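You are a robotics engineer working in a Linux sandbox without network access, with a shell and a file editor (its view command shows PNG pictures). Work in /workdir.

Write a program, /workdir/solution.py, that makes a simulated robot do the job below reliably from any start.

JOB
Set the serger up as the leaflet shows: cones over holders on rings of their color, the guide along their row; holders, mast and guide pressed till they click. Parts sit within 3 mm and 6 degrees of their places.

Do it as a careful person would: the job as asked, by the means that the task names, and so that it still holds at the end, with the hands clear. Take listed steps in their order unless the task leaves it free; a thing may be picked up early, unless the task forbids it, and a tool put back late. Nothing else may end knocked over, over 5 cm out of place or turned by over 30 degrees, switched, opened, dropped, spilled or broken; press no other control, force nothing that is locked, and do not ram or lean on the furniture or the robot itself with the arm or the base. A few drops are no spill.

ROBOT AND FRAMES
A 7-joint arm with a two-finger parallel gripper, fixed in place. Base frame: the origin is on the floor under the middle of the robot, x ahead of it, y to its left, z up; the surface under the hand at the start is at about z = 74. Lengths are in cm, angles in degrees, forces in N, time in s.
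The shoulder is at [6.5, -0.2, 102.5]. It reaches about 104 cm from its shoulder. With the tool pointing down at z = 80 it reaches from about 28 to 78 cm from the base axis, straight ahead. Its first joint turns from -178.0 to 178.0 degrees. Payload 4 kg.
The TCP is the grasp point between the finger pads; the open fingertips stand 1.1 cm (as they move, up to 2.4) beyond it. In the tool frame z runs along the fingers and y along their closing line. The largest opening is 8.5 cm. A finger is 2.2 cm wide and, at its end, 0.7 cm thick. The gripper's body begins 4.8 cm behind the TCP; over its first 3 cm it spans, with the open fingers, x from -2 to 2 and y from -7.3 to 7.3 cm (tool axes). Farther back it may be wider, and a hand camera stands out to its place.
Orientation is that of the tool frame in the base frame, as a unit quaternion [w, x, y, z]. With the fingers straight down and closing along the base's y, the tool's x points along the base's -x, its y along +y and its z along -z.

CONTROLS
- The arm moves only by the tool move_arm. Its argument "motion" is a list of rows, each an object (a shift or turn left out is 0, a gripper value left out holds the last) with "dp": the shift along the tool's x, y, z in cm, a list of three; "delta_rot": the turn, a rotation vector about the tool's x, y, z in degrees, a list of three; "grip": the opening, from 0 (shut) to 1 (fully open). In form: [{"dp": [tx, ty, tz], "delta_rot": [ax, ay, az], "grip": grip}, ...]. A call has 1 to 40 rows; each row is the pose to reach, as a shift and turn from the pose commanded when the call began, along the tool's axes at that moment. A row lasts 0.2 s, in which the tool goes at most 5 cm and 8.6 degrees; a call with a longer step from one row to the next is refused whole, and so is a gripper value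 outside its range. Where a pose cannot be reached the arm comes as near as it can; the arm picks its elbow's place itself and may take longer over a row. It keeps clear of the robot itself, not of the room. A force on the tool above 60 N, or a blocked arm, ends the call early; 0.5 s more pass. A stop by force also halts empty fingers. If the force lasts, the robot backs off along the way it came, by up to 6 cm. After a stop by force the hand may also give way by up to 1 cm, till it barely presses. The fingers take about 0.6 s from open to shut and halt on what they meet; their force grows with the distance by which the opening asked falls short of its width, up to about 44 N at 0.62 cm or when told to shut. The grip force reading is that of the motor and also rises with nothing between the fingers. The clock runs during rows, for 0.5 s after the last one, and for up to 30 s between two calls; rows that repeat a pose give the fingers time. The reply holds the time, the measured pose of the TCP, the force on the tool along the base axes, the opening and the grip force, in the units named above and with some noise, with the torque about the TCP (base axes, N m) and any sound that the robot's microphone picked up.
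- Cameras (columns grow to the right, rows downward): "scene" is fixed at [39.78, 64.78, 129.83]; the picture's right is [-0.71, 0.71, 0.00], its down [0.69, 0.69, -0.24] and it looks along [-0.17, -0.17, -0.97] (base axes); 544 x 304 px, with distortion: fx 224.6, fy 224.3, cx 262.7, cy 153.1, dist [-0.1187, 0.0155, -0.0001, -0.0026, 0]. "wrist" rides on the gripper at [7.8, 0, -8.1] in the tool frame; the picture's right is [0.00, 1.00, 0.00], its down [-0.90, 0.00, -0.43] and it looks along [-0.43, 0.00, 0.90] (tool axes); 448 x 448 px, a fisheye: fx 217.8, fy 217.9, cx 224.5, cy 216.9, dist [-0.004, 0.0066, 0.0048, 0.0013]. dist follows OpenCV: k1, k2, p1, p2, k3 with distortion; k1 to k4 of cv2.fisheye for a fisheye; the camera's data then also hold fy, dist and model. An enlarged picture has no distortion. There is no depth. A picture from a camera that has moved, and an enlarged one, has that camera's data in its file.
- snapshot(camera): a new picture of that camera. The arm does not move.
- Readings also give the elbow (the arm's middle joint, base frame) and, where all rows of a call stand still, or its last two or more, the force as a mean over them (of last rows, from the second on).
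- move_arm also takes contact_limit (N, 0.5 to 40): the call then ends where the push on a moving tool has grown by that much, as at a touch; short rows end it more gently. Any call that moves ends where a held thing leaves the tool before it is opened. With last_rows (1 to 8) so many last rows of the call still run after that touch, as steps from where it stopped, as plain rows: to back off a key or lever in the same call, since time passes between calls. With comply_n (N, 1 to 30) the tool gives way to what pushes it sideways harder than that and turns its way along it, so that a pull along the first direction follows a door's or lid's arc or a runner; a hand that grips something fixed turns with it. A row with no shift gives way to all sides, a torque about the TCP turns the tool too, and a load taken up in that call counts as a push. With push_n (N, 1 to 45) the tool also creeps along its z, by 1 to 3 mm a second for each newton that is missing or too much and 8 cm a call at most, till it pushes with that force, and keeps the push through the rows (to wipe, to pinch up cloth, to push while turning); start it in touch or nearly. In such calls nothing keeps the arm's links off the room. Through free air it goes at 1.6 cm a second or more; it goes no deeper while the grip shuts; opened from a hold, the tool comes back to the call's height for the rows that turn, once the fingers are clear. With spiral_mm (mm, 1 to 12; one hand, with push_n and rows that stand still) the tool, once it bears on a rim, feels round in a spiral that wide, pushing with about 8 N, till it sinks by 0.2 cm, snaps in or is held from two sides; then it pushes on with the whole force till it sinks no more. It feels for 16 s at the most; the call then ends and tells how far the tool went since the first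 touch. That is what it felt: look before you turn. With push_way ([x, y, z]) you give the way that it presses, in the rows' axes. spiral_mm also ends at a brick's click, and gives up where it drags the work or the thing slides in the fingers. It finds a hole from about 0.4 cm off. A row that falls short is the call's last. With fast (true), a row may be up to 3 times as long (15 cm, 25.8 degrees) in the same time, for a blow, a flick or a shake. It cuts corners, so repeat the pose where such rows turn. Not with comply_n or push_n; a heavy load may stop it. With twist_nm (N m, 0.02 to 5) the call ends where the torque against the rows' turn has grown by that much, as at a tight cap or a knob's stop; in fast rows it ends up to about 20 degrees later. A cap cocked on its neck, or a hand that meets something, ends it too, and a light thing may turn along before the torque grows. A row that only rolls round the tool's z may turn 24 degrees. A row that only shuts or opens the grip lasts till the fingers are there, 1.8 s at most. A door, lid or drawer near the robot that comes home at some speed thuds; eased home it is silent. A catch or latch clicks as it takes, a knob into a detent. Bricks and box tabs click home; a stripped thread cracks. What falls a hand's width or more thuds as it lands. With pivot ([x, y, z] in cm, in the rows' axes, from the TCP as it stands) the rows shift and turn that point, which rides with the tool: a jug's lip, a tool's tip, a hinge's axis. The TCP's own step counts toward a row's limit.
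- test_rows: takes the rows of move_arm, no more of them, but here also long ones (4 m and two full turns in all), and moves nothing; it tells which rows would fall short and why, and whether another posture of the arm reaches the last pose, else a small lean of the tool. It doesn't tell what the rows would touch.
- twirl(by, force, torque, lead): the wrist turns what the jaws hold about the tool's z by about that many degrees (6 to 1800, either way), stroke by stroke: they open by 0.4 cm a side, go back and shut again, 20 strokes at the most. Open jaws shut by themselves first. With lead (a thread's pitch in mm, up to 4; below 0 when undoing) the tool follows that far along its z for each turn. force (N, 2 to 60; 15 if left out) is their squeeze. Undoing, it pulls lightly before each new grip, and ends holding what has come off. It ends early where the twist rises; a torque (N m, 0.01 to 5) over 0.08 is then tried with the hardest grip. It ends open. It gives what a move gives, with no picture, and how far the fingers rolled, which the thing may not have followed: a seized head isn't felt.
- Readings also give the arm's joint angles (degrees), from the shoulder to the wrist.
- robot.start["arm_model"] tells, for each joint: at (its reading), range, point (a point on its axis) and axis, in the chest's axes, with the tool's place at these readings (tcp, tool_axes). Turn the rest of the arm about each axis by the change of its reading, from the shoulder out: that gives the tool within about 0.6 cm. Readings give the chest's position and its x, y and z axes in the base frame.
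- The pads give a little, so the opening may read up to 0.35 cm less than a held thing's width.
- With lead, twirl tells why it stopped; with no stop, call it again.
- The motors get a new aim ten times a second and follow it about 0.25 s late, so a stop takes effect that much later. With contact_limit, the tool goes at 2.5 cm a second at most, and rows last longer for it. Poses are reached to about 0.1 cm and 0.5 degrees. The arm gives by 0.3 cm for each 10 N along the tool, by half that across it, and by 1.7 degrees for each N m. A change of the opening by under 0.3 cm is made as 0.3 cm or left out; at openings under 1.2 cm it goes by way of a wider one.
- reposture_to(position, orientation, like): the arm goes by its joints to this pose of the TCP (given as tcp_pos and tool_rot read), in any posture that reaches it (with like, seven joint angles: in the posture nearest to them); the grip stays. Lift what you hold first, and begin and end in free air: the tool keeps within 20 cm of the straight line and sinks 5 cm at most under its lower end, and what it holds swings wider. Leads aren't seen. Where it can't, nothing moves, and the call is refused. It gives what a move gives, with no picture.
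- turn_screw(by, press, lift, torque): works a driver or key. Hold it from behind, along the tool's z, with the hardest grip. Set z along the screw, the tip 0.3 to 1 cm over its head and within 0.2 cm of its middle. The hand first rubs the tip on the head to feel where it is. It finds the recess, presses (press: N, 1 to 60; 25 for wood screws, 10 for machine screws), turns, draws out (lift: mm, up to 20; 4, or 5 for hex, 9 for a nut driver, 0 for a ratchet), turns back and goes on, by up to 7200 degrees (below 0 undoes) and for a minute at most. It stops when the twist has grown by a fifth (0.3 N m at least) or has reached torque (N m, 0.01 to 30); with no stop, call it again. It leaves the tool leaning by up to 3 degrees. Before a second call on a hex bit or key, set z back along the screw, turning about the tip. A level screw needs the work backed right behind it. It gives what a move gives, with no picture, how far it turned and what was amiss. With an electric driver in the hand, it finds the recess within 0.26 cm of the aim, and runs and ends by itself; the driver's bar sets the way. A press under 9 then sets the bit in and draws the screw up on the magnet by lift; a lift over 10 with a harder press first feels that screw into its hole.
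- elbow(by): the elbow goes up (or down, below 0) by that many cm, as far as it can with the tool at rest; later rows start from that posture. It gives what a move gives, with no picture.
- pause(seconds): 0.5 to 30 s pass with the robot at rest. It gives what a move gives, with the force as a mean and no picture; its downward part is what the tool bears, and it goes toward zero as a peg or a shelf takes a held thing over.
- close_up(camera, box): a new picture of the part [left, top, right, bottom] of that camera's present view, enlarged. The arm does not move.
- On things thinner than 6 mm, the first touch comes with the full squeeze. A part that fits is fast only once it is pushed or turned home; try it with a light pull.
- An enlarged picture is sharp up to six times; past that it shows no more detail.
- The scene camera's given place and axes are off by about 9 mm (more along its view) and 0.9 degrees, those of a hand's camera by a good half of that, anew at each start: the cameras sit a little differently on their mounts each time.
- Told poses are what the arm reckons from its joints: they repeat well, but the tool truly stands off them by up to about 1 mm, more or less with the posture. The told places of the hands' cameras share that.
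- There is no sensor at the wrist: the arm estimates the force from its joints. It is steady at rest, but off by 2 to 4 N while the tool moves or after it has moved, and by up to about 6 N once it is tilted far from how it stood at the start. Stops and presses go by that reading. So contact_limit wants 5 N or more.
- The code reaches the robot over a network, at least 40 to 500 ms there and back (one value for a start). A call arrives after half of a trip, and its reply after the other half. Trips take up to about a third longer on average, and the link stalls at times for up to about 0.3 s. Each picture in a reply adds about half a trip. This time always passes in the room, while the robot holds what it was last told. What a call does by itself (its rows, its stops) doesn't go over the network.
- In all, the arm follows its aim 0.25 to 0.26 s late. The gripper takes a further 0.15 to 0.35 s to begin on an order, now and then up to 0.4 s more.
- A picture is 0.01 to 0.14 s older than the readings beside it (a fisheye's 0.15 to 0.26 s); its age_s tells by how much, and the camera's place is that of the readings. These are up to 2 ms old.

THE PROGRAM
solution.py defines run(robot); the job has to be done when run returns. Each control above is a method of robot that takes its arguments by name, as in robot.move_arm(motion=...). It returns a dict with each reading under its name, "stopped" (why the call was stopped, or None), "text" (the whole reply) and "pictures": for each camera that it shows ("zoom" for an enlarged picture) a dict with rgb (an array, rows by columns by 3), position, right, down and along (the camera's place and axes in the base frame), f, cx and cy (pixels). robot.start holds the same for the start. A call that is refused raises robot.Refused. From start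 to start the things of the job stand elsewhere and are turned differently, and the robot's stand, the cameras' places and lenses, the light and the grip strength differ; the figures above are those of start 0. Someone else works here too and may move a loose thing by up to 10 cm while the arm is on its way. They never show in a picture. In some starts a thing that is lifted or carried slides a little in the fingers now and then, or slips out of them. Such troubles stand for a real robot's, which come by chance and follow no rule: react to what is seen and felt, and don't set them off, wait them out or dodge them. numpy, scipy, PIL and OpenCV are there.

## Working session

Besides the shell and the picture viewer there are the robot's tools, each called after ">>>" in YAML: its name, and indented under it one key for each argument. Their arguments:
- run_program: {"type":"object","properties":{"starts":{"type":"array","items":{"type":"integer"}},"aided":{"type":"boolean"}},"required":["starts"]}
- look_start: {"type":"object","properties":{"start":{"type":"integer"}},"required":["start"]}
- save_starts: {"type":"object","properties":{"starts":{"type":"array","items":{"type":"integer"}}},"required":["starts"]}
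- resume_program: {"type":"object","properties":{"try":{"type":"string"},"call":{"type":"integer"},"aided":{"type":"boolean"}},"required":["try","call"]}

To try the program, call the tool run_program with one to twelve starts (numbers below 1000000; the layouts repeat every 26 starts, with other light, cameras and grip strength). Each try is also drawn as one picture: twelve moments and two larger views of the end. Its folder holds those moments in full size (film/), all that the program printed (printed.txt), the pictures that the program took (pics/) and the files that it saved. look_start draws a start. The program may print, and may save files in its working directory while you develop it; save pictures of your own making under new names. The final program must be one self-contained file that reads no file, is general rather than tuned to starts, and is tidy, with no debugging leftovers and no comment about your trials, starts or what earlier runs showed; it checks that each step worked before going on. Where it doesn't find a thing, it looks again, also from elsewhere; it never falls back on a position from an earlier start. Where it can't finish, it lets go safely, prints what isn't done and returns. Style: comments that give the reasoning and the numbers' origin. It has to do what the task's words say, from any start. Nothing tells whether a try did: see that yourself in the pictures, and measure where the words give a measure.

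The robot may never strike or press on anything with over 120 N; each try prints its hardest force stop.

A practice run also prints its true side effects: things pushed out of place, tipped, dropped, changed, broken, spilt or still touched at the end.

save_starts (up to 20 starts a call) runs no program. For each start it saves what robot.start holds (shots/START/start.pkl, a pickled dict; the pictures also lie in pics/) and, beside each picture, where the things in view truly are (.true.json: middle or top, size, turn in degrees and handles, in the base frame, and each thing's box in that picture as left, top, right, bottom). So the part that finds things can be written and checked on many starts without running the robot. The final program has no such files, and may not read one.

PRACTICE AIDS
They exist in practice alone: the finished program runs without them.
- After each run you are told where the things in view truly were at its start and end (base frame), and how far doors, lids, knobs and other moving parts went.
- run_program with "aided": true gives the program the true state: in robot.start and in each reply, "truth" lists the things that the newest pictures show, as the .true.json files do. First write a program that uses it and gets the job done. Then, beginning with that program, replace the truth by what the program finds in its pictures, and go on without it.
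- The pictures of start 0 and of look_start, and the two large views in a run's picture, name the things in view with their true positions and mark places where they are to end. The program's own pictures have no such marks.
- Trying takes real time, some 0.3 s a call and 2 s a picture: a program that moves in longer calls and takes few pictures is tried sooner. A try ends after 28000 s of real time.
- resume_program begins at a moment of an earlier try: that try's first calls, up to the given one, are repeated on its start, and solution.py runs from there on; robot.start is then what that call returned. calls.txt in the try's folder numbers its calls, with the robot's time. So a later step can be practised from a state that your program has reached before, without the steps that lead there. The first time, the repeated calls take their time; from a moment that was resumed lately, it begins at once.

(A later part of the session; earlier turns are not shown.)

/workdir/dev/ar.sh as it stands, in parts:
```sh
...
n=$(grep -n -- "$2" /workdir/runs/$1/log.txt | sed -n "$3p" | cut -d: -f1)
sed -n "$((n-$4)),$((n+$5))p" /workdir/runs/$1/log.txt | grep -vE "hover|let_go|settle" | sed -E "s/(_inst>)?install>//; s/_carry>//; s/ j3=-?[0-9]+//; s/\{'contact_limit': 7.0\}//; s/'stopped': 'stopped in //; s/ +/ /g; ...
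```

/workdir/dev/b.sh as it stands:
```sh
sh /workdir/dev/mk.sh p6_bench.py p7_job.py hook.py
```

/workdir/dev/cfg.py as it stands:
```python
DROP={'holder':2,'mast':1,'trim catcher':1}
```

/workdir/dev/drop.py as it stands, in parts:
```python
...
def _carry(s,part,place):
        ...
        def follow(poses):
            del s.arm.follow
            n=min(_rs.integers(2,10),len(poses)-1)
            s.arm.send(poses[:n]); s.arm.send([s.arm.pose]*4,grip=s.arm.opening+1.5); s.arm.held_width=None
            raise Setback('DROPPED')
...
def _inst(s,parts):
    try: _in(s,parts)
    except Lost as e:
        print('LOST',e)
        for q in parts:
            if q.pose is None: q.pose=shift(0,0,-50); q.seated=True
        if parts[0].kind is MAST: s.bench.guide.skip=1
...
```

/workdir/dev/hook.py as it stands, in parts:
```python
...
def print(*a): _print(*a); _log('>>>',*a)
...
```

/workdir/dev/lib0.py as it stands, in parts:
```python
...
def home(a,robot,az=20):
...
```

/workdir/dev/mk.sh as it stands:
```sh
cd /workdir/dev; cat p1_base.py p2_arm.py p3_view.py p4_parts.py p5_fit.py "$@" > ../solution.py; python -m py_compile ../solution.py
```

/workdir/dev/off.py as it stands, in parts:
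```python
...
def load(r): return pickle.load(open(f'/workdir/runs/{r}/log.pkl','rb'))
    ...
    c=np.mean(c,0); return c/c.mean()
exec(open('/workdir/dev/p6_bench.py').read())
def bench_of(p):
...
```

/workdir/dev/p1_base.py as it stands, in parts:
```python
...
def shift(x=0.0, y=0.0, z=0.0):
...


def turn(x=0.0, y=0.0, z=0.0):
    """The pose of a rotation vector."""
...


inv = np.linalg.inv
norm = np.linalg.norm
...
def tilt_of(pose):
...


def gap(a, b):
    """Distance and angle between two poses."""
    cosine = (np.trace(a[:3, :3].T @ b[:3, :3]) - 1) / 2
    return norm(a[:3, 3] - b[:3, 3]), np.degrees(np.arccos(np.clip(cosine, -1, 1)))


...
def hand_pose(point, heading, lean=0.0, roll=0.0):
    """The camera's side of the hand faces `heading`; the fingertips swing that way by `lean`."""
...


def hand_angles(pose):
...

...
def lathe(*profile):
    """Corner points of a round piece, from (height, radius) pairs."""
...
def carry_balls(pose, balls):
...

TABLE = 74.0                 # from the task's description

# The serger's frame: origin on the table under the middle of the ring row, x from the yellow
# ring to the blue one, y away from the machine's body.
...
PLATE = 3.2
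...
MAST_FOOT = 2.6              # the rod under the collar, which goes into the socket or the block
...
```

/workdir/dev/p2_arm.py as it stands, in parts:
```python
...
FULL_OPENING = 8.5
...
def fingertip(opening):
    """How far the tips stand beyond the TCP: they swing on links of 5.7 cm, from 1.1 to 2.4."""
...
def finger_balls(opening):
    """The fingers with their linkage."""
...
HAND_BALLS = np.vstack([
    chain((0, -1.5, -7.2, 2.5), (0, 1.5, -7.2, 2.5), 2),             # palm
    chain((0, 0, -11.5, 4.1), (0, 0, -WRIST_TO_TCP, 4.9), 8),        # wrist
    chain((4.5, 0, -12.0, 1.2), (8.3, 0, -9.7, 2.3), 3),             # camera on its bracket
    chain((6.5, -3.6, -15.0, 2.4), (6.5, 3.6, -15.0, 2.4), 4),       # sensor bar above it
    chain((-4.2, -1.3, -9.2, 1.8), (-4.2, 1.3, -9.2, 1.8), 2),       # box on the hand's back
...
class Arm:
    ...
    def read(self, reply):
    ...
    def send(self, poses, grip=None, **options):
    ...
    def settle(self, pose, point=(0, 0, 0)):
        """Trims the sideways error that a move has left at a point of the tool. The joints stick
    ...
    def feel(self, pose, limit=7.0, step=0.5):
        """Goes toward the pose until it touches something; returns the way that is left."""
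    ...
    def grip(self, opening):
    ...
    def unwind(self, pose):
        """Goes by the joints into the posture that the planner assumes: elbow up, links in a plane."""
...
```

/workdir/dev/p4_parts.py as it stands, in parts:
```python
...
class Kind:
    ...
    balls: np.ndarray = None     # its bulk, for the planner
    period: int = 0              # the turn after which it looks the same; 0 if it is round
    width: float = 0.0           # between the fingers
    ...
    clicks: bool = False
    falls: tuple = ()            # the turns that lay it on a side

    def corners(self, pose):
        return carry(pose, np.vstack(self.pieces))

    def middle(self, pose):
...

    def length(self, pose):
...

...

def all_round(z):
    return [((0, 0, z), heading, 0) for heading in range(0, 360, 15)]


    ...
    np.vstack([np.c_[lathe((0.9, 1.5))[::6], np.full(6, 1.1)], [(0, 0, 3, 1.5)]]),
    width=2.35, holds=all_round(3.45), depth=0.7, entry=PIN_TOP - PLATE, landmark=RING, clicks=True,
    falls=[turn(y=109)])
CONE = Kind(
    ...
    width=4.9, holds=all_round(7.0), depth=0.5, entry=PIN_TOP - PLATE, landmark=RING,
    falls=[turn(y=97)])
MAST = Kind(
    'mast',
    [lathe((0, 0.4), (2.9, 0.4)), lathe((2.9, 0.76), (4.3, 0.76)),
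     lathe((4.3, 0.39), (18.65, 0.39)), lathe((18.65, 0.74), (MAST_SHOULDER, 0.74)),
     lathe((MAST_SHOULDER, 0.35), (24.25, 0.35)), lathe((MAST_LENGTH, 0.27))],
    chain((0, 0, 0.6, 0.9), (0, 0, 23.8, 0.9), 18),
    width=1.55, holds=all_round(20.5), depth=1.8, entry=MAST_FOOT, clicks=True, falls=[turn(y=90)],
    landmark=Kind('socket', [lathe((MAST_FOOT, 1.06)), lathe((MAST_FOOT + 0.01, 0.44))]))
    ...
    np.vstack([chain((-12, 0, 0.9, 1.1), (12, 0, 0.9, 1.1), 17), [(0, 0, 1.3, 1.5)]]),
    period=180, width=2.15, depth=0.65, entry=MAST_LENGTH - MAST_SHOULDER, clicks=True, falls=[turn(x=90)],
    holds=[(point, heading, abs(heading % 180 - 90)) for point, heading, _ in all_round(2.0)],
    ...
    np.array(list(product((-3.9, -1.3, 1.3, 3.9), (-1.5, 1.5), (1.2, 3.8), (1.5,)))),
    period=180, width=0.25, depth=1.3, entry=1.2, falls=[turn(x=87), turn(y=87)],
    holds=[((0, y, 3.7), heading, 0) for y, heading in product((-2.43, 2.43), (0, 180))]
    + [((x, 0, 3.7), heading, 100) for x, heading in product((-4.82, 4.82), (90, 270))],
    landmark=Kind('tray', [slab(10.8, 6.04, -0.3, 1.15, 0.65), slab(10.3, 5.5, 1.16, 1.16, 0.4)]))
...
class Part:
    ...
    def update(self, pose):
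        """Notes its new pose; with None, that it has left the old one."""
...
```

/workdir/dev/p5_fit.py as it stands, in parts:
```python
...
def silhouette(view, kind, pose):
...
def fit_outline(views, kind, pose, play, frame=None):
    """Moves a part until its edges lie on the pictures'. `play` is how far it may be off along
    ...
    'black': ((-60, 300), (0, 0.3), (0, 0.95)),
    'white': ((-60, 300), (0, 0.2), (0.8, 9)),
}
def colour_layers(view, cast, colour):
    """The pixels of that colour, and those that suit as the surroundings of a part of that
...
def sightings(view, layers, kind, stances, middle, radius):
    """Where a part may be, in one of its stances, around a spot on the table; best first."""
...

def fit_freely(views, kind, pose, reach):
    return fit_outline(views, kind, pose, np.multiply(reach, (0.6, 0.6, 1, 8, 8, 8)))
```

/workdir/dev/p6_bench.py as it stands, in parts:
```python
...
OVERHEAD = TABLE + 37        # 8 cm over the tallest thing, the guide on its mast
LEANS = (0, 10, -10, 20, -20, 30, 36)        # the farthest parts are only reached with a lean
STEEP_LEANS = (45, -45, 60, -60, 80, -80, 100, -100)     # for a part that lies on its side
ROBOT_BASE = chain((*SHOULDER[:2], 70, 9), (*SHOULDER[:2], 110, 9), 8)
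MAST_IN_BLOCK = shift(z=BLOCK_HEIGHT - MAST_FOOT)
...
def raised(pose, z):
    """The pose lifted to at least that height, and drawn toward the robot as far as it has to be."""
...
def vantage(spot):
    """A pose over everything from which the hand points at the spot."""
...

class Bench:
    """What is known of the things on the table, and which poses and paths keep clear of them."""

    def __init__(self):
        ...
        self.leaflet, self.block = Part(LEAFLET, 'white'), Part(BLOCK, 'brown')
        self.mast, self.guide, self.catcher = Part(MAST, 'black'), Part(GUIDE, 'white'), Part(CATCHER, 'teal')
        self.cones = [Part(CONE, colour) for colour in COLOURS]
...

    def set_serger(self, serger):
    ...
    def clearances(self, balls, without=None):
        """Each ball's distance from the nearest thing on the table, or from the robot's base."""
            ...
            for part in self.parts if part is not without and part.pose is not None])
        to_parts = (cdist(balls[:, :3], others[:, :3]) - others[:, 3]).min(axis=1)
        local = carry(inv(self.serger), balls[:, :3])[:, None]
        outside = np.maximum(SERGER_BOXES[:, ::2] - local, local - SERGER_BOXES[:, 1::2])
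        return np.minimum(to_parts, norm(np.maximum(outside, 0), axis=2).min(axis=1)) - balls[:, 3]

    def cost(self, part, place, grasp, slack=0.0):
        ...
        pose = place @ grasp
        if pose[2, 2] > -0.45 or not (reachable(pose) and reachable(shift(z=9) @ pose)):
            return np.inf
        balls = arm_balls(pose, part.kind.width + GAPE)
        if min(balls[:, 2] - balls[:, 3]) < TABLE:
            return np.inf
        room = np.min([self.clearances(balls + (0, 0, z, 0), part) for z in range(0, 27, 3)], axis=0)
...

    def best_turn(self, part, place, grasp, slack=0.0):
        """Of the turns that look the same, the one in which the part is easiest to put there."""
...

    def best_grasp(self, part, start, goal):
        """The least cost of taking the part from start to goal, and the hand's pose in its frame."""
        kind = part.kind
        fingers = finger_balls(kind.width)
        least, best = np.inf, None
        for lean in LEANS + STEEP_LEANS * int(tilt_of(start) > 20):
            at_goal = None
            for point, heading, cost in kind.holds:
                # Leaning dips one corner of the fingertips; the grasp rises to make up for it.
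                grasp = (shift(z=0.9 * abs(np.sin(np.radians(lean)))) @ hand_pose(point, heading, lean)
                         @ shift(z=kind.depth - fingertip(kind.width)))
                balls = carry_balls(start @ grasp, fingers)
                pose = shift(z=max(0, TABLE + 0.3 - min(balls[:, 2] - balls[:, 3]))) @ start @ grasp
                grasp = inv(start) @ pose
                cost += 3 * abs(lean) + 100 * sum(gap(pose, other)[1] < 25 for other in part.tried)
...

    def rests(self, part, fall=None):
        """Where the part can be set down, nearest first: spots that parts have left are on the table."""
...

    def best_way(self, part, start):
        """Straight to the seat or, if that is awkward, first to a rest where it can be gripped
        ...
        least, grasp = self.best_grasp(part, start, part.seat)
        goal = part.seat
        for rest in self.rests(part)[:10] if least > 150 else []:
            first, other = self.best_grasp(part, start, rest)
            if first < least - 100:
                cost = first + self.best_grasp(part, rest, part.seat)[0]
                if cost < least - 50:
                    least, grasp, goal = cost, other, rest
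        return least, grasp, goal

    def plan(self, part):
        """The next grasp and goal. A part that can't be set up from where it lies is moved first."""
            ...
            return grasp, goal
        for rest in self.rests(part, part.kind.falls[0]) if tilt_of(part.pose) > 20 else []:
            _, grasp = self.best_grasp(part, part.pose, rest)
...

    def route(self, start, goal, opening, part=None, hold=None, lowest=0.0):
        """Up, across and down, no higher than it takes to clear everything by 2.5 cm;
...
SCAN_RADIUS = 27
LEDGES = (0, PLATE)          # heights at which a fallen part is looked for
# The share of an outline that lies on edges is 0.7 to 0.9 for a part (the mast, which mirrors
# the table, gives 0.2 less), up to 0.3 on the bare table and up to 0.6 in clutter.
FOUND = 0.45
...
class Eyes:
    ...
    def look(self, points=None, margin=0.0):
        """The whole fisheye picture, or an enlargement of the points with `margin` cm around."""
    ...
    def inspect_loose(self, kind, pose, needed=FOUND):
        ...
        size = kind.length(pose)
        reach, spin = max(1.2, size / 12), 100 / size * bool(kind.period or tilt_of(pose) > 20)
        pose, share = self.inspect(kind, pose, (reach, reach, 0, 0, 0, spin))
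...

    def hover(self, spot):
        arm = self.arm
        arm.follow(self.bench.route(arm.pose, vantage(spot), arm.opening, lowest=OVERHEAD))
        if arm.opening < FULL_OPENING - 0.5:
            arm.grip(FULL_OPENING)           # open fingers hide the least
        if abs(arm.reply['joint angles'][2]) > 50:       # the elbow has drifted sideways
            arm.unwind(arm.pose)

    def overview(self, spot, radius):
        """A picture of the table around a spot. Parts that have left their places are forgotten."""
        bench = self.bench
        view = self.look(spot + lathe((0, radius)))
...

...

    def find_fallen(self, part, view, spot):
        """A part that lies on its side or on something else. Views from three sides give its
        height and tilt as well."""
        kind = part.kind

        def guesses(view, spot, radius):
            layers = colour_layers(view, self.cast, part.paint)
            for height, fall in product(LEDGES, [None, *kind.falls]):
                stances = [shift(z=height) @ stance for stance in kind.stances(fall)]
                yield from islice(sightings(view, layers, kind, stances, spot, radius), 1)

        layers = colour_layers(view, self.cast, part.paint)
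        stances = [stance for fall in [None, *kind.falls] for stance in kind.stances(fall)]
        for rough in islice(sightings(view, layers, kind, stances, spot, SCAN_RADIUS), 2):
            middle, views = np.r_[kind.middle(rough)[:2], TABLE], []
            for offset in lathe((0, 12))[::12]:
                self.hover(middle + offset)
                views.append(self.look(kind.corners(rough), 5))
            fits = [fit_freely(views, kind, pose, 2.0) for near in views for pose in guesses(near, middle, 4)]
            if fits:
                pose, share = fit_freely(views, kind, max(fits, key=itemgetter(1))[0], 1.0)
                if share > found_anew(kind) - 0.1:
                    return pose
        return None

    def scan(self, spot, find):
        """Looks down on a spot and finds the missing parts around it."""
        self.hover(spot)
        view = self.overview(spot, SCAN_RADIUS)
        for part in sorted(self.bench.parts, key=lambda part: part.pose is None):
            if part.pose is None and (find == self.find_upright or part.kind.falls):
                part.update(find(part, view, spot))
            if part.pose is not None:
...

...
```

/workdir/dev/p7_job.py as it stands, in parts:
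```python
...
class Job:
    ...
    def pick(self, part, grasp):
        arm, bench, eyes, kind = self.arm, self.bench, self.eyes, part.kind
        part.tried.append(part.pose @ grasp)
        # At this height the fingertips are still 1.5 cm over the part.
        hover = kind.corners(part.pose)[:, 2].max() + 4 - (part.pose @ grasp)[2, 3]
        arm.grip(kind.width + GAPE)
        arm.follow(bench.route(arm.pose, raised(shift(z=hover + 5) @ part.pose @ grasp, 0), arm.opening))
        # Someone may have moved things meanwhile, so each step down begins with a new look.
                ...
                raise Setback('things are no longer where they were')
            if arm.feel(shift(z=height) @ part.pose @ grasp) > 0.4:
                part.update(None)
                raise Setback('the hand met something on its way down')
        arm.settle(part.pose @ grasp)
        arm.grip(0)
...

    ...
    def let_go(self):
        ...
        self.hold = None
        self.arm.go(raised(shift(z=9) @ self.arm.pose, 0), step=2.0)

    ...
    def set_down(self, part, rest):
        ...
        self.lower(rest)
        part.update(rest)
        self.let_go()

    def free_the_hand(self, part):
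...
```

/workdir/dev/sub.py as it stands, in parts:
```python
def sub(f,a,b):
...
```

View /tmp/a.png

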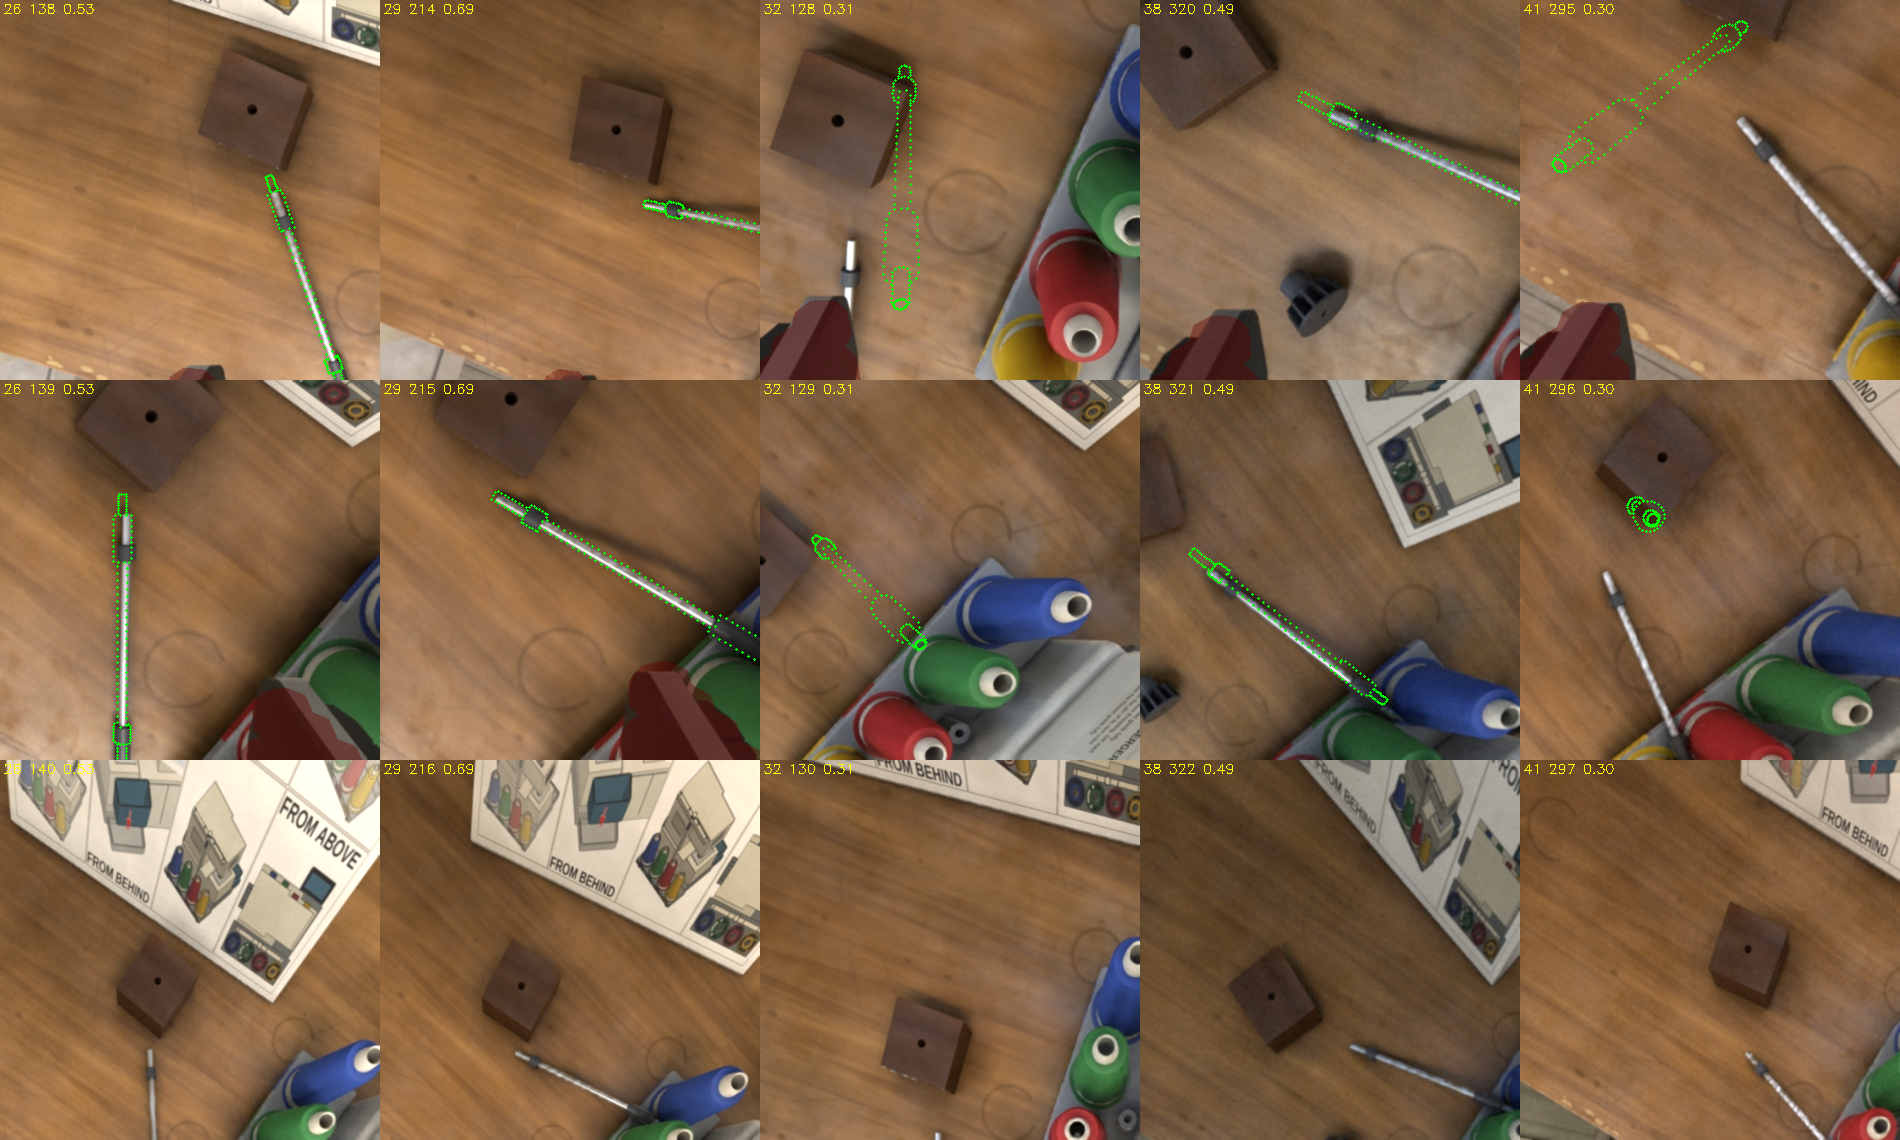

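```bash
cd /workdir/dev; python - <<'E'
from sub import sub
sub('p1_base.py',"def gap(a, b):","def fallen(pose):\n    return tilt_of(pose) > 20\n\n\ndef gap(a, b):")
sub('p4_parts.py',"    falls: tuple = ()            # the turns that lay it on a side\n","""    falls: tuple = ()            # the turns that lay it on a side
    steep: tuple = ()            # the angles to its axis at which it can then be gripped
    rights_from: float = 0.0     # a tilt from which it safely tips back onto its foot
""")
sub('p4_parts.py',"def all_round(z):\n    return [((0, 0, z), heading, 0)","def all_round(z, cost=0):\n    return [((0, 0, z), heading, cost)")
sub('p4_parts.py',"falls=[turn(y=109)])","falls=(turn(y=113),), steep=(60, 80, 95), rights_from=38)")
sub('p4_parts.py',"falls=[turn(y=97)])","falls=(turn(y=96),), steep=(45, 60, 72, 95), rights_from=14)")
sub('p4_parts.py',"holds=all_round(20.5), depth=1.8, entry=MAST_FOOT, clicks=True, falls=[turn(y=90)],","holds=all_round(20.5) + all_round(12.5, 100), depth=1.8, entry=MAST_FOOT,\n    clicks=True, falls=(turn(y=90), turn(y=79)), steep=(45, 60, 85),")
sub('p4_parts.py',"clicks=True, falls=[turn(x=90)],","clicks=True,\n    falls=(turn(x=90),), steep=(45, 60),")
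sub('p4_parts.py',"depth=1.3, entry=1.2, falls=[turn(x=87), turn(y=87)],","depth=1.8, entry=1.2, falls=(turn(x=88), turn(y=88)), steep=(45,),")
sub('p4_parts.py',"((0, y, 3.7)","((0, y, 4.3)"); sub('p4_parts.py',"((x, 0, 3.7)","((x, 0, 4.3)")
sub('p5_fit.py',"    'white':","    'steel': ((-60, 300), (0, 0.3), (0, 9)),\n    'white':")
sub('p6_bench.py',"Part(MAST, 'black')","Part(MAST, 'steel')")
sub('p6_bench.py',"STEEP_LEANS = (45, -45, 60, -60, 80, -80, 100, -100)     # for a part that lies on its side\n","")
sub('p6_bench.py',"        if pose[2, 2] > -0.45 or not","        if pose[2, 2] > 0.2 * slack - 0.48 or not")
sub('p6_bench.py',"        if min(balls[:, 2] - balls[:, 3]) < TABLE:\n","        if min(balls[:, 2] - balls[:, 3]) < TABLE - slack:\n")
s=open('p6_bench.py').read()
a=s.index("    def best_grasp(self"); b=s.index("    def rests(self")
s=s[:a]+'''    def best_grasp(self, part, start, goal):
        """The least cost of taking the part from start to goal, and the hand's pose in its frame."""
        least, best, at_goal = np.inf, None, {}
        for cost, grasp, likeness in grasps(part.kind, start):
            cost += 100 * sum(gap(start @ grasp, other)[1] < 25 for other in part.tried)
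            cost += self.cost(part, start, grasp, slack=0.3) if cost < least else 0
            if cost < least:
                if likeness not in at_goal:
                    at_goal[likeness], _ = self.best_turn(part, goal, grasp)
                if cost + at_goal[likeness] < least:
                    least, best = cost + at_goal[likeness], grasp
        return least, best

'''+s[b:]
s=s.replace('''class Bench:''','''def grasps(kind, pose):
    """The ways to grip a part: a cost, the hand's pose in the part's frame, and a key that is
    the same for those that differ only by a turn about a round part's axis."""
    fingers = finger_balls(kind.width)
    steep = [sign * lean for lean in kind.steep for sign in (1, -1) if fallen(pose)]
    for lean, (point, heading, cost) in product([*LEANS, *steep], kind.holds):
        # The grasp rises with the lean, so that the fingertips' lower corner keeps its height.
        angle = np.radians(abs(lean))
        rise = 1.1 * np.sin(angle) - kind.depth * (1 - np.cos(angle))
        grasp = shift(z=rise) @ hand_pose(point, heading, lean) @ shift(z=kind.depth - fingertip(kind.width))
        hand = pose @ grasp
        if abs(hand[2, 1]) > 0.35 or hand[2, 2] > -0.4:      # one finger would be under the part
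            continue
        balls = carry_balls(hand, fingers)
        lift = max(0, TABLE + 0.1 - min(balls[:, 2] - balls[:, 3]))
        grasp = inv(pose) @ shift(z=lift) @ hand
        if distances(carry_balls(grasp, HAND_BALLS), kind.balls).min() > 0:
            cost += 3 * abs(lean) + 200 * lift + 500 * abs(hand[2, 1])
            yield cost, grasp, (lean, point, kind.period and heading)


class Bench:''')
open('p6_bench.py','w').write(s)
sub('p1_base.py',"\n\nTABLE = 74.0",'''

def distances(balls, others):
    """From each ball to the nearest of the others."""
    return (cdist(balls[:, :3], others[:, :3]) - others[:, 3]).min(axis=1) - balls[:, 3]


TABLE = 74.0''')
sub('p6_bench.py',"        to_parts = (cdist(balls[:, :3], others[:, :3]) - others[:, 3]).min(axis=1)\n","")
sub('p6_bench.py',"        return np.minimum(to_parts, norm(np.maximum(outside, 0), axis=2).min(axis=1)) - balls[:, 3]","        to_serger = norm(np.maximum(outside, 0), axis=2).min(axis=1) - balls[:, 3]\n        return np.minimum(distances(balls, others), to_serger)")
sub('p6_bench.py',"""        goal = part.seat
        for rest in self.rests(part)[:10] if least > 150 else []:
            first, other = self.best_grasp(part, start, rest)
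            if first < least - 100:
                cost = first + self.best_grasp(part, rest, part.seat)[0]
                if cost < least - 50:
                    least, grasp, goal = cost, other, rest
""","""        goal, rests = part.seat, self.rests(part)[:8] if least > 150 else []
        if fallen(start) and part.kind.rights_from:
            rests += self.rests(part, turn(y=part.kind.rights_from))[:16]
        for rest in rests:
            cost, other = self.best_grasp(part, start, rest)
            if cost < least and not fallen(start):
                cost += 50 + self.best_grasp(part, rest, part.seat)[0]
            if cost < least - 20:
                least, grasp, goal = cost, other, rest
""")
sub('p6_bench.py',"if tilt_of(part.pose) > 20 else []","if fallen(part.pose) else []")
sub('p6_bench.py',"bool(kind.period or tilt_of(pose) > 20)","bool(kind.period or fallen(pose))")
s=open('p6_bench.py').read()
a=s.index("    def hover(self"); b=s.index("    def overview(self")
s=s[:a]+'''    def hover(self, spot):
        arm, goal = self.arm, vantage(spot)
        try:
            arm.follow(self.bench.route(arm.pose, goal, arm.opening, lowest=OVERHEAD))
        finally:                             # over many moves the elbow drifts to the side
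            if abs(arm.reply['joint angles'][2]) > 50 and arm.pose[2, 3] > OVERHEAD - 1:
                arm.unwind(goal)
        if arm.opening < FULL_OPENING - 0.5:
            arm.grip(FULL_OPENING)           # open fingers hide the least

'''+s[b:]
a=s.index("    def find_fallen(self"); b=s.index("    def scan(self")
s=s[:a]+'''    def find_fallen(self, part, view, spot):
        """A part that lies on its side, or on something else."""
        kind = part.kind
        sides = [kind.stances(fall) for fall in [None] * (kind is not MAST) + list(kind.falls)]
        layers = colour_layers(view, self.cast, part.paint)
        for rough in islice(sightings(view, layers, kind, sum(sides, []), spot, SCAN_RADIUS), 2):
            pose, share = self.survey(part, sides, rough)
            if share > FOUND + 0.1:
                return pose
        return None

    def survey(self, part, sides, rough):
        """Views from three sides give a part's height and tilt as well."""
        kind, middle = part.kind, np.r_[part.kind.middle(rough)[:2], TABLE]
        views, guesses = [], [rough]
        for offset in lathe((0, 12))[::12]:
            self.hover(middle + offset)
            view = self.look(kind.corners(rough), 5)
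            for other in self.bench.parts:
                if other.pose is not None and other.kind.corners(other.pose)[:, 2].max() > TABLE + 10:
                    view.clear *= 1 - silhouette(view, other.kind, other.pose)
            views.append(view)
            layers = colour_layers(view, self.cast, part.paint)
            for height, stances in product((0, PLATE), sides):
                guesses += islice(sightings(view, layers, kind, shift(z=height) @ stances, middle, 4), 1)
        # Colour hardly tells a part's two ends apart; edges do.
        guesses += [shift(*kind.middle(pose)) @ turn(z=180) @ shift(*-kind.middle(pose)) @ pose
                    for pose in guesses]
        fits = [fit_outline(views, kind, pose, (1.5, 1.5, 2, 15, 15, 15)) for pose in guesses]
        return fit_outline(views, kind, max(fits, key=itemgetter(1))[0], (0.7, 0.7, 1, 6, 6, 6))

'''+s[b:]
s=s.replace("LEDGES = (0, PLATE)          # heights at which a fallen part is looked for\n","")
open('p6_bench.py','w').write(s)
s=open('p5_fit.py').read(); s=s[:s.index('\n\ndef fit_freely')]; open('p5_fit.py','w').write(s)
sub('p7_job.py',"""        part.tried.append(part.pose @ grasp)
""","""
        def above(height):
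            \"\"\"A fallen part is come at along the fingers, as one may have to go into its opening.\"\"\"
            pose = part.pose @ grasp
            return pose @ shift(z=height / pose[2, 2]) if fallen(part.pose) else shift(z=height) @ pose

        part.tried.append(above(0))
""")
sub('p7_job.py',"+ 4 - (part.pose @ grasp)[2, 3]","+ 4 - above(0)[2, 3]")
sub('p7_job.py',"raised(shift(z=hover + 5) @ part.pose @ grasp, 0)","raised(above(hover + 5), 0)")
sub('p7_job.py',"arm.feel(shift(z=height) @ part.pose @ grasp)","arm.feel(above(height))")
sub('p7_job.py',"arm.settle(part.pose @ grasp)","arm.settle(above(0))")
sub('p7_job.py',"        part.update(rest)\n        self.let_go()","        part.update(rest)\n        part.update(None)                    # it may settle a little, so it is looked for anew\n        self.let_go()")
sub('p7_job.py',"raised(shift(z=9) @ self.arm.pose, 0)","raised(self.arm.pose, min(self.arm.pose[2, 3] + 9, OVERHEAD + 2))")
sub('drop.py',"            s.arm.send(poses[:n]); s.arm.send([s.arm.pose]*4,grip=s.arm.opening+1.5); s.arm.held_width=None","            s.arm.send(poses[:n]+poses[n-1:n]); s.arm.send([s.arm.pose]*4,grip=s.arm.opening+3); s.arm.held_width=None")
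sub('drop.py',"        print('LOST',e)\n","        print('LOST',e)\n        for q in parts: q.seated=True\n")
E
cat >> drop.py <<'E'
SETBACKS=5
E
cat > t8.py <<'E'
from off import *
rs=np.random.default_rng(1)
for r in ('026_start26','026_start32','023_start47'):
    L=load(r); p=[p for p in L if 'pick' in p['tag']][0]
    for k in (9,3,2,7,8):
      for rep in range(2):
        b=Bench(); b.set_serger(p['serger'])
        for q,(a,c,T,s) in zip(b.parts,p['parts']): q.update(T)
        q=b.parts[k]
        for o in (b.holders if k!=9 else [])+(b.cones if k in(2,7,8) else [])+([b.mast] if k in (7,8) else [])+([b.guide] if k==7 else []): o.update(o.seat)
        while True:
            T=shift(*(q.home[:2,3]+rs.normal(0,6,2)),74)@rs.choice(q.kind.stances(q.kind.falls[0]))
            if b.clearances(carry_balls(T,q.kind.balls),q).min()>0: break
        q.update(T); t=time.time()
        try: g,goal=b.plan(q); print(r[-2:],q,q.pose[:3,3].round(),np.round(hand_angles(q.pose@g)),'z%.0f'%g[2,3],'seat' if goal is q.seat else 'rest %.0f'%tilt_of(goal),'%.0fs'%(time.time()-t))
        except Setback as e: print(r[-2:],q,q.pose[:3,3].round(),e,'%.0fs'%(time.time()-t))
E
timeout 550 python t8.py
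```

```text
26 holder [53. 63. 77.] there is no room for the hand 1s
26 holder [44. 63. 77.] there is no room for the hand 1s
26 yellow cone [12. 69. 77.] there is no room for the hand 1s
26 yellow cone [16. 77. 77.] there is no room for the hand 1s
26 mast [ 2. 74. 75.] [-28. -30.  -0.] z13 seat 0s
26 mast [13. 77. 75.] [-72. -45.  -0.] z21 seat 0s
26 trim catcher [57. 27. 76.] there is no room for the hand 0s
26 trim catcher [66. 30. 76.] [-80. -52.  -0.] z5 seat 0s
26 guide [72. 15. 75.] there is no room for the hand 1s
26 guide [71.  3. 75.] [-74.  45.  -0.] z4 rest 0 0s
32 holder [60. 43. 77.] [100.  33.  -0.] z4 rest 38 2s
32 holder [64. 36. 77.] there is no room for the hand 1s
32 yellow cone [38. 65. 77.] [72. 24. -0.] z8 rest 14 2s
32 yellow cone [37. 65. 77.] [-68. -23. -16.] z8 rest 14 2s
32 mast [38. 50. 75.] [108.  30.  -0.] z21 rest 0 0s
32 mast [56. 47. 75.] [89. 43. 21.] z13 seat 0s
32 trim catcher [ 43. -33.  76.] [-120.   43.    0.] z5 rest 0 0s
32 trim catcher [ 46. -32.  76.] [-110.  -52.   -0.] z5 rest 0 0s
32 guide [ 66. -22.  75.] [26. 45. -0.] z4 rest 0 0s
32 guide [ 71. -18.  75.] [-134.  -45.   -0.] z4 rest 0 0s
47 holder [ 50. -24.  77.] [-110.   53.    0.] z5 rest 0 1s
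47 holder [ 60. -33.  77.] [-129.   18.   15.] z4 rest 38 1s
47 yellow cone [ 70. -19.  77.] [-45.  36.  -0.] z9 seat 4s
47 yellow cone [ 57. -12.  77.] [  1.  -1. -15.] z7 rest 96 5s
47 mast [ 54. -16.  75.] [96. 30.  0.] z13 seat 0s
47 mast [ 69. -13.  75.] [48. 29. 17.] z21 seat 0s
47 trim catcher [ 16. -78.  76.] [-70.  43.  -0.] z5 seat 0s
47 trim catcher [  8. -52.  76.] there is no room for the hand 1s
47 guide [ 11. -52.  75.] [-134.  -30.   -0.] z4 rest 0 0s
47 guide [  7. -56.  75.] there is no room for the hand 1s
```

```bash
cd /workdir/dev; python - <<'E'
s=open('t8.py').read()
s=s.replace("        except Setback as e: print(r[-2:],q,q.pose[:3,3].round(),e,'%.0fs'%(time.time()-t))","""        except Setback as e:
            G=[(c,g,l) for c,g,l in grasps(q.kind,T)]; ok=[l[0] for c,g,l in G if b.cost(q,T,g,.3)<np.inf]
            R=b.rests(q,q.kind.falls[0])
            print('!',r[-2:],q,(inv(b.serger)@T)[:3,3].round(),len(G),ok,len(b.rests(q)),len(R),sum(b.best_grasp(q,T,x)[0]<np.inf for x in R),sum(b.best_way(q,x)[0]<np.inf for x in R))""")
open('t8.py','w').write(s)
E
timeout 550 python t8.py | grep '!'
```

```text
! 26 holder [26.  1.  3.] 18 [] 6 20 0 11
! 26 holder [19.  7.  3.] 18 [] 6 20 0 11
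! 26 yellow cone [ 2. 35.  3.] 28 [] 9 23 0 12
! 26 yellow cone [ 9. 37.  3.] 28 [] 9 23 0 12
! 26 trim catcher [  3. -27.   2.] 8 [] 72 59 0 31
! 26 guide [  4. -46.   1.] 18 [] 43 41 0 34
! 32 holder [13. 20.  3.] 18 [] 6 24 0 19
! 47 trim catcher [ -9. -37.   2.] 8 [] 57 44 0 26
! 47 guide [ -6. -41.   1.] 18 [] 41 38 0 30
```

```bash
cd /workdir/dev; echo "DROP={'holder':1,'cone':1,'mast':1,'guide':1,'trim catcher':1}" > cfg.py; sh mk.sh p6_bench.py p7_job.py hook.py cfg.py drop.py
```

```text
(no output)
```

>>> run_program:
  starts: [27,30,33,36,39,42]
  aided: true

```text
start 27: the program ran to its end; ended at 2128 s after 598 calls; force stops 0; side effects: sg catcher on the floor; picture: runs/027_start27/film.png
truly, at the start (base frame, cm): serger cone middle [40.2, 24.3, 79.6], turned -55.0 degrees; serger cone middle [67.7, 36.5, 79.6], turned 62.0 degrees; serger cone middle [42.0, 43.1, 79.6], turned 38.0 degrees; serger cone middle [54.4, 36.4, 79.6], turned -39.0 degrees; trim catcher middle [53.2, -51.1, 76.5], turned 37.0 degrees; cone holder middle [46.1, 9.8, 76.0], turned 124.0 degrees; cone holder middle [51.5, 20.1, 76.0], turned -15.0 degrees; cone holder middle [61.0, 11.2, 76.0], turned 38.0 degrees; cone holder middle [71.3, 9.5, 76.0], turned -147.0 degrees; thread mast middle [63.1, 24.5, 87.0], turned -95.0 degrees; thread guide middle [50.3, -34.9, 75.2], turned 0.0 degrees; mast block middle [63.1, 24.5, 75.7], turned -95.0 degrees
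truly, at the end (base frame, cm): serger cone middle [44.9, 1.0, 82.8], turned -86.0 degrees; serger cone middle [52.5, 0.8, 82.8], turned 35.0 degrees; serger cone middle [60.2, 1.1, 82.8], turned 38.0 degrees; serger cone middle [67.8, 1.1, 82.8], turned -75.0 degrees; trim catcher middle [-54.2, 1.5, 3.0], turned -47.0 degrees; thread mast middle [48.2, 1.8, 79.6], turned -25.0 degrees; thread guide middle [50.4, -34.9, 75.2], turned -1.0 degrees
holder: DROPPED
blue cone: DROPPED
mast: DROPPED
LOST the mast is nowhere to be seen
trim catcher: DROPPED
LOST the trim catcher is nowhere to be seen
Not in place: guide

start 30: the program ran to its end; ended at 1199 s after 567 calls; force stops 0; side effects: none; picture: runs/027_start30/film.png
truly, at the start (base frame, cm): serger cone middle [48.6, 46.4, 79.6], turned 168.0 degrees; serger cone middle [36.1, 51.3, 79.6], turned 159.0 degrees; serger cone middle [35.7, 40.9, 79.6], turned 62.0 degrees; serger cone middle [64.4, 52.9, 79.6], turned 177.0 degrees; trim catcher middle [46.4, -22.1, 76.5], turned 130.0 degrees; cone holder middle [51.5, 25.5, 76.0], turned 139.0 degrees; cone holder middle [38.3, 24.4, 76.0], turned -15.0 degrees; cone holder middle [53.6, 37.1, 76.0], turned -96.0 degrees; cone holder middle [66.5, 30.0, 76.0], turned -108.0 degrees; thread mast middle [64.1, 41.7, 87.0], turned -96.0 degrees; thread guide middle [62.5, -22.2, 75.2], turned 112.0 degrees
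truly, at the end (base frame, cm): serger cone middle [39.9, 16.1, 82.8], turned 153.0 degrees; serger cone middle [47.6, 16.0, 82.8], turned 114.0 degrees; serger cone middle [55.1, 16.0, 82.8], turned 46.0 degrees; serger cone middle [62.8, 16.1, 82.8], turned 39.0 degrees; trim catcher middle [43.3, -10.8, 77.5], turned -179.0 degrees; thread mast middle [77.2, 28.9, 74.8], turned -141.0 degrees; thread guide middle [62.5, -22.2, 75.2], turned 112.0 degrees
holder: DROPPED
blue cone: DROPPED
mast: DROPPED
mast: there is no room for the hand
mast: there is no room for the hand
mast: there is no room for the hand
mast: there is no room for the hand
mast: there is no room for the hand
LOST the mast could not be seated
trim catcher: DROPPED
Not in place: guide

start 33: the program ran to its end; ended at 822 s after 465 calls; force stops 0; side effects: none; picture: runs/027_start33/film.png
truly, at the start (base frame, cm): serger cone middle [58.0, 53.4, 79.6], turned -15.0 degrees; serger cone middle [34.2, 44.9, 79.6], turned -23.0 degrees; serger cone middle [48.1, 43.3, 79.6], turned 94.0 degrees; serger cone middle [41.0, 35.0, 79.6], turned 2.0 degrees; trim catcher middle [38.8, -32.2, 76.5], turned -129.0 degrees; cone holder middle [33.9, 23.7, 76.0], turned 129.0 degrees; cone holder middle [47.4, 26.6, 76.0], turned 9.0 degrees; cone holder middle [51.0, 18.1, 76.0], turned 3.0 degrees; cone holder middle [60.3, 19.3, 76.0], turned 37.0 degrees; thread mast middle [57.9, 32.2, 87.0], turned -67.0 degrees; thread guide middle [49.6, -21.5, 75.2], turned 12.0 degrees
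truly, at the end (base frame, cm): serger cone middle [40.0, 11.1, 82.8], turned -121.0 degrees; serger cone middle [47.6, 11.0, 82.8], turned -69.0 degrees; serger cone middle [55.3, 11.0, 82.8], turned 91.0 degrees; serger cone middle [62.7, 11.0, 82.8], turned 7.0 degrees; trim catcher middle [43.3, -15.8, 77.5], turned 1.0 degrees; thread mast middle [46.9, 27.0, 74.8], turned -97.0 degrees; thread guide middle [49.6, -21.5, 75.2], turned 12.0 degrees
holder: DROPPED
blue cone: DROPPED
yellow cone: it slipped out of the fingers
mast: DROPPED
mast: it slipped out of the fingers
LOST the mast is nowhere to be seen
trim catcher: DROPPED
Not in place: guide

start 36: the program ran to its end; ended at 1198 s after 538 calls; force stops 0; side effects: sg catcher on the floor; picture: runs/027_start36/film.png
truly, at the start (base frame, cm): serger cone middle [28.7, 56.9, 79.6], turned -38.0 degrees; serger cone middle [15.4, 52.4, 79.6], turned -72.0 degrees; serger cone middle [22.4, 43.9, 79.6], turned 8.0 degrees; serger cone middle [22.9, 63.3, 79.6], turned -42.0 degrees; trim catcher middle [70.7, -2.9, 76.5], turned -33.0 degrees; cone holder middle [46.3, 59.9, 76.0], turned -4.0 degrees; cone holder middle [39.1, 44.3, 76.0], turned -126.0 degrees; cone holder middle [4.7, 60.2, 76.0], turned 170.0 degrees; cone holder middle [19.0, 78.5, 76.0], turned 81.0 degrees; thread mast middle [31.5, 71.0, 87.0], turned -44.0 degrees; thread guide middle [68.3, 16.6, 75.2], turned -119.0 degrees
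truly, at the end (base frame, cm): serger cone middle [38.1, 32.5, 82.8], turned -68.0 degrees; serger cone middle [43.5, 37.8, 82.8], turned -102.0 degrees; serger cone middle [48.9, 43.2, 82.8], turned 53.0 degrees; serger cone middle [54.2, 48.6, 82.8], turned -89.0 degrees; trim catcher middle [46.7, -82.0, 3.0], turned 56.0 degrees; thread mast middle [49.5, 37.2, 89.8], turned 82.0 degrees; thread guide middle [74.1, 8.7, 75.1], turned -139.0 degrees
holder: DROPPED
blue cone: things are no longer where they were
green cone: DROPPED
mast: DROPPED
guide: DROPPED
guide: the fingers did not close on it
guide: there is no room for the hand
guide: there is no room for the hand
guide: there is no room for the hand
guide: there is no room for the hand
LOST the guide could not be seated
trim catcher: DROPPED
LOST the trim catcher is nowhere to be seen
The serger is set up.

start 39: the program ran to its end; ended at 966 s after 589 calls; force stops 0; side effects: none; picture: runs/027_start39/film.png
truly, at the start (base frame, cm): serger cone middle [45.5, 25.9, 79.6], turned 28.0 degrees; serger cone middle [37.0, 49.8, 79.6], turned 18.0 degrees; serger cone middle [62.4, 58.3, 79.6], turned -9.0 degrees; serger cone middle [48.8, 45.2, 79.6], turned -76.0 degrees; trim catcher middle [47.5, -26.4, 76.5], turned -51.0 degrees; cone holder middle [41.0, 35.4, 76.0], turned 105.0 degrees; cone holder middle [32.2, 39.3, 76.0], turned -31.0 degrees; cone holder middle [58.2, 24.9, 76.0], turned -100.0 degrees; cone holder middle [65.6, 30.0, 76.0], turned -93.0 degrees; thread mast middle [64.2, 44.1, 87.0], turned -75.0 degrees; thread guide middle [61.6, -22.8, 75.2], turned 103.0 degrees; mast block middle [64.2, 44.1, 75.7], turned -75.0 degrees
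truly, at the end (base frame, cm): serger cone middle [39.9, 16.1, 82.8], turned 13.0 degrees; serger cone middle [47.5, 16.0, 82.8], turned -27.0 degrees; serger cone middle [55.2, 16.1, 82.8], turned -71.0 degrees; serger cone middle [62.7, 16.0, 82.8], turned -92.0 degrees; trim catcher middle [43.5, -10.5, 77.5], turned 1.0 degrees; thread mast middle [51.3, 11.3, 89.8], turned 55.0 degrees; thread guide middle [51.3, 11.3, 101.5], turned 180.0 degrees
holder: DROPPED
blue cone: DROPPED
blue cone: it slipped out of the fingers
blue cone: it slipped out of the fingers
mast: DROPPED
guide: DROPPED
trim catcher: it slipped out of the fingers
trim catcher: DROPPED
The serger is set up.

start 42: the program ran to its end; ended at 1926 s after 716 calls; force stops 0; side effects: sg catcher on the floor; picture: runs/027_start42/film.png
truly, at the start (base frame, cm): serger cone middle [42.3, 29.2, 79.6], turned -177.0 degrees; serger cone middle [37.5, 46.2, 79.6], turned -15.0 degrees; serger cone middle [62.1, 20.6, 79.6], turned -164.0 degrees; serger cone middle [50.7, 43.6, 79.6], turned 156.0 degrees; trim catcher middle [40.0, -42.5, 76.5], turned 40.0 degrees; cone holder middle [56.0, 31.4, 76.0], turned -18.0 degrees; cone holder middle [41.2, 16.2, 76.0], turned -7.0 degrees; cone holder middle [51.3, 12.7, 76.0], turned 56.0 degrees; cone holder middle [63.1, 45.8, 76.0], turned -150.0 degrees; thread mast middle [69.1, 30.5, 87.0], turned -95.0 degrees; thread guide middle [68.2, -28.0, 75.2], turned 155.0 degrees
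truly, at the end (base frame, cm): serger cone middle [39.9, 5.9, 82.8], turned 153.0 degrees; serger cone middle [47.5, 5.9, 82.8], turned -71.0 degrees; serger cone middle [55.1, 6.0, 82.8], turned -134.0 degrees; serger cone middle [62.8, 6.0, 82.8], turned 167.0 degrees; thread mast middle [51.3, 1.3, 89.8], turned 37.0 degrees; thread guide middle [50.4, -19.2, 76.6], turned 180.0 degrees
holder: DROPPED
holder: it slipped out of the fingers
holder: things are no longer where they were
blue cone: DROPPED
mast: DROPPED
guide: DROPPED
LOST the guide is nowhere to be seen
trim catcher: DROPPED
LOST the trim catcher is nowhere to be seen
The serger is set up.
```

```bash
cd /workdir; for r in 027_start36 027_start27 027_start42; do n=$(grep -n "catcher: DROPPED" runs/$r/log.txt | cut -d: -f1); sed -n "$((n-2)),$((n+6))p" runs/$r/log.txt | sed -E "s/(_inst>)?install>//; s/_carry>//; s/ +/ /g; s/, /,/g" | cut -c1-170; done; grep -h heard runs/027_start{36,27}/log.txt | grep -v snap | cut -c1-200
```

```text
 #483 1031s seat>carry_over p[68.98,-4.77,99.0] a[-32.8,36.0,-0.1] F[0.7,-1.0,1.3] w0.28 f41 j3=15 
 #484 1033s seat>carry_over p[68.98,-4.78,98.97] a[-32.8,36.0,-0.1] F[0.7,-1.0,1.7] w3.28 f0 j3=15 {'heard': 'thud,thud,thud'}
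>>> trim catcher: DROPPED
 #485 1035s free_the_hand>let_go>grip p[68.98,-4.78,98.96] a[-32.8,36.0,-0.1] F[0.7,-1.0,1.7] w4.59 f0 j3=15 
 #486 1037s free_the_hand>let_go>go p[69.05,-4.86,108.0] a[-32.8,36.0,-0.1] F[1.5,-1.7,1.0] w4.59 f0 j3=12 
 #487 1040s search>scan>hover p[60.69,-2.53,111.02] a[-3.1,15.1,0.4] F[1.7,0.9,0.0] w4.59 f0 j3=-2 
 #488 1041s search>scan>hover>grip p[60.68,-2.51,110.99] a[-3.1,15.1,0.4] F[1.6,2.1,0.0] w8.48 f0 j3=-2 
 #489 pic 187 search>scan>overview>look
 #490 1045s search>scan>hover p[60.68,-2.5,110.99] a[-2.4,14.8,-0.3] F[2.2,1.8,0.9] w8.48 f0 j3=-2 
 #543 1970s seat>carry_over p[46.72,-42.25,105.98] a[-136.9,35.9,0.2] F[-0.2,-1.2,-1.1] w0.28 f37 j3=44 
 #544 1972s seat>carry_over p[46.71,-42.27,105.95] a[-137.0,35.9,0.2] F[-0.3,-1.3,-0.7] w3.28 f0 j3=44 {'heard': 'thud,thud,thud'}
>>> trim catcher: DROPPED
 #545 1974s free_the_hand>let_go>grip p[46.71,-42.27,105.95] a[-137.0,35.9,0.2] F[-0.3,-1.3,-0.6] w4.6 f0 j3=44 
 #546 1976s free_the_hand>let_go>go p[45.37,-40.88,113.04] a[-137.0,35.9,0.2] F[-0.2,-0.9,0.4] w4.6 f0 j3=45 
 #547 1980s search>scan>hover p[41.2,-37.05,110.96] a[-46.1,15.0,-0.3] F[-0.8,-0.7,0.0] w4.6 f0 j3=22 
 #548 1982s search>scan>hover>grip p[41.2,-37.04,110.95] a[-46.1,15.0,-0.3] F[-0.9,-0.8,-0.1] w8.48 f0 j3=22 
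 #549 pic 229 search>scan>overview>look
 #550 1985s search>scan>hover p[41.27,-37.09,110.99] a[-46.5,14.9,-0.2] F[-1.3,-0.5,0.2] w8.48 f0 j3=22 
 #659 1774s seat>carry_over p[31.78,-38.79,102.45] a[-50.2,-20.1,-0.0] F[0.5,0.5,-0.1] w0.29 f31 j3=30 
 #660 1776s seat>carry_over p[31.77,-38.79,102.45] a[-50.2,-20.1,-0.0] F[0.5,0.6,0.3] w3.26 f0 j3=30 {'heard': 'thud,thud,thud'}
>>> trim catcher: DROPPED
 #661 1778s free_the_hand>let_go>grip p[31.77,-38.79,102.45] a[-50.2,-20.1,-0.0] F[0.5,0.7,0.2] w4.61 f0 j3=30 
 #662 1780s free_the_hand>let_go>go p[25.12,-28.83,111.46] a[-50.2,-20.0,0.0] F[-0.4,-0.7,-0.5] w4.61 f0 j3=32 
 #663 1782s search>scan>hover p[29.05,-27.78,111.03] a[-50.4,14.9,0.2] F[-1.5,1.2,1.5] w4.61 f0 j3=26 
 #664 1784s search>scan>hover>grip p[29.05,-27.78,111.03] a[-50.4,14.8,0.2] F[-1.5,1.1,1.5] w8.48 f0 j3=26 
 #665 pic 264 search>scan>overview>look
 #666 1787s search>scan>hover p[29.0,-27.93,111.02] a[-50.4,14.9,-0.3] F[-1.0,2.1,1.2] w8.48 f0 j3=25 
  #357 679s _inst>install>seat>_carry>carry_over p[29.74, 65.88, 111.2] a[75.6, 20.1, 0.2] F[1.5, 2.7, 1.6] w4.51 f0 j3=-32  {'heard': 'thud'}
  #419 858s _inst>install>seat>_carry>carry_over p[61.96, 25.64, 106.43] a[-35.3, 0.3, -0.0] F[1.8, -0.7, -0.4] w5.29 f0 j3=-6  {'heard': 'thud'}
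  #484 1033s _inst>install>seat>_carry>carry_over p[68.98, -4.78, 98.97] a[-32.8, 36.0, -0.1] F[0.7, -1.0, 1.7] w3.28 f0 j3=15  {'heard': 'thud, thud, thud'}
  #51 122s _inst>install>seat>_carry>carry_over p[56.94, 6.55, 94.19] a[29.9, 0.1, -0.1] F[-1.8, 0.3, 0.5] w5.24 f0 j3=-18  {'heard': 'thud'}
  #208 406s _inst>install>seat>_carry>carry_over p[51.29, 33.92, 112.69] a[30.3, -0.1, 0.0] F[0.8, 0.5, 0.8] w7.92 f0 j3=-29  {'heard': 'thud'}
  #346 640s _inst>install>seat>_carry>carry_over p[48.74, 12.52, 119.87] a[37.1, -0.5, -0.2] F[0.0, 0.5, 1.0] w4.44 f0 j3=-41  {'heard': 'thud'}
  #544 1972s _inst>install>seat>_carry>carry_over p[46.71, -42.27, 105.95] a[-137.0, 35.9, 0.2] F[-0.3, -1.3, -0.7] w3.28 f0 j3=44  {'heard': 'thud, thud, thud'}
```

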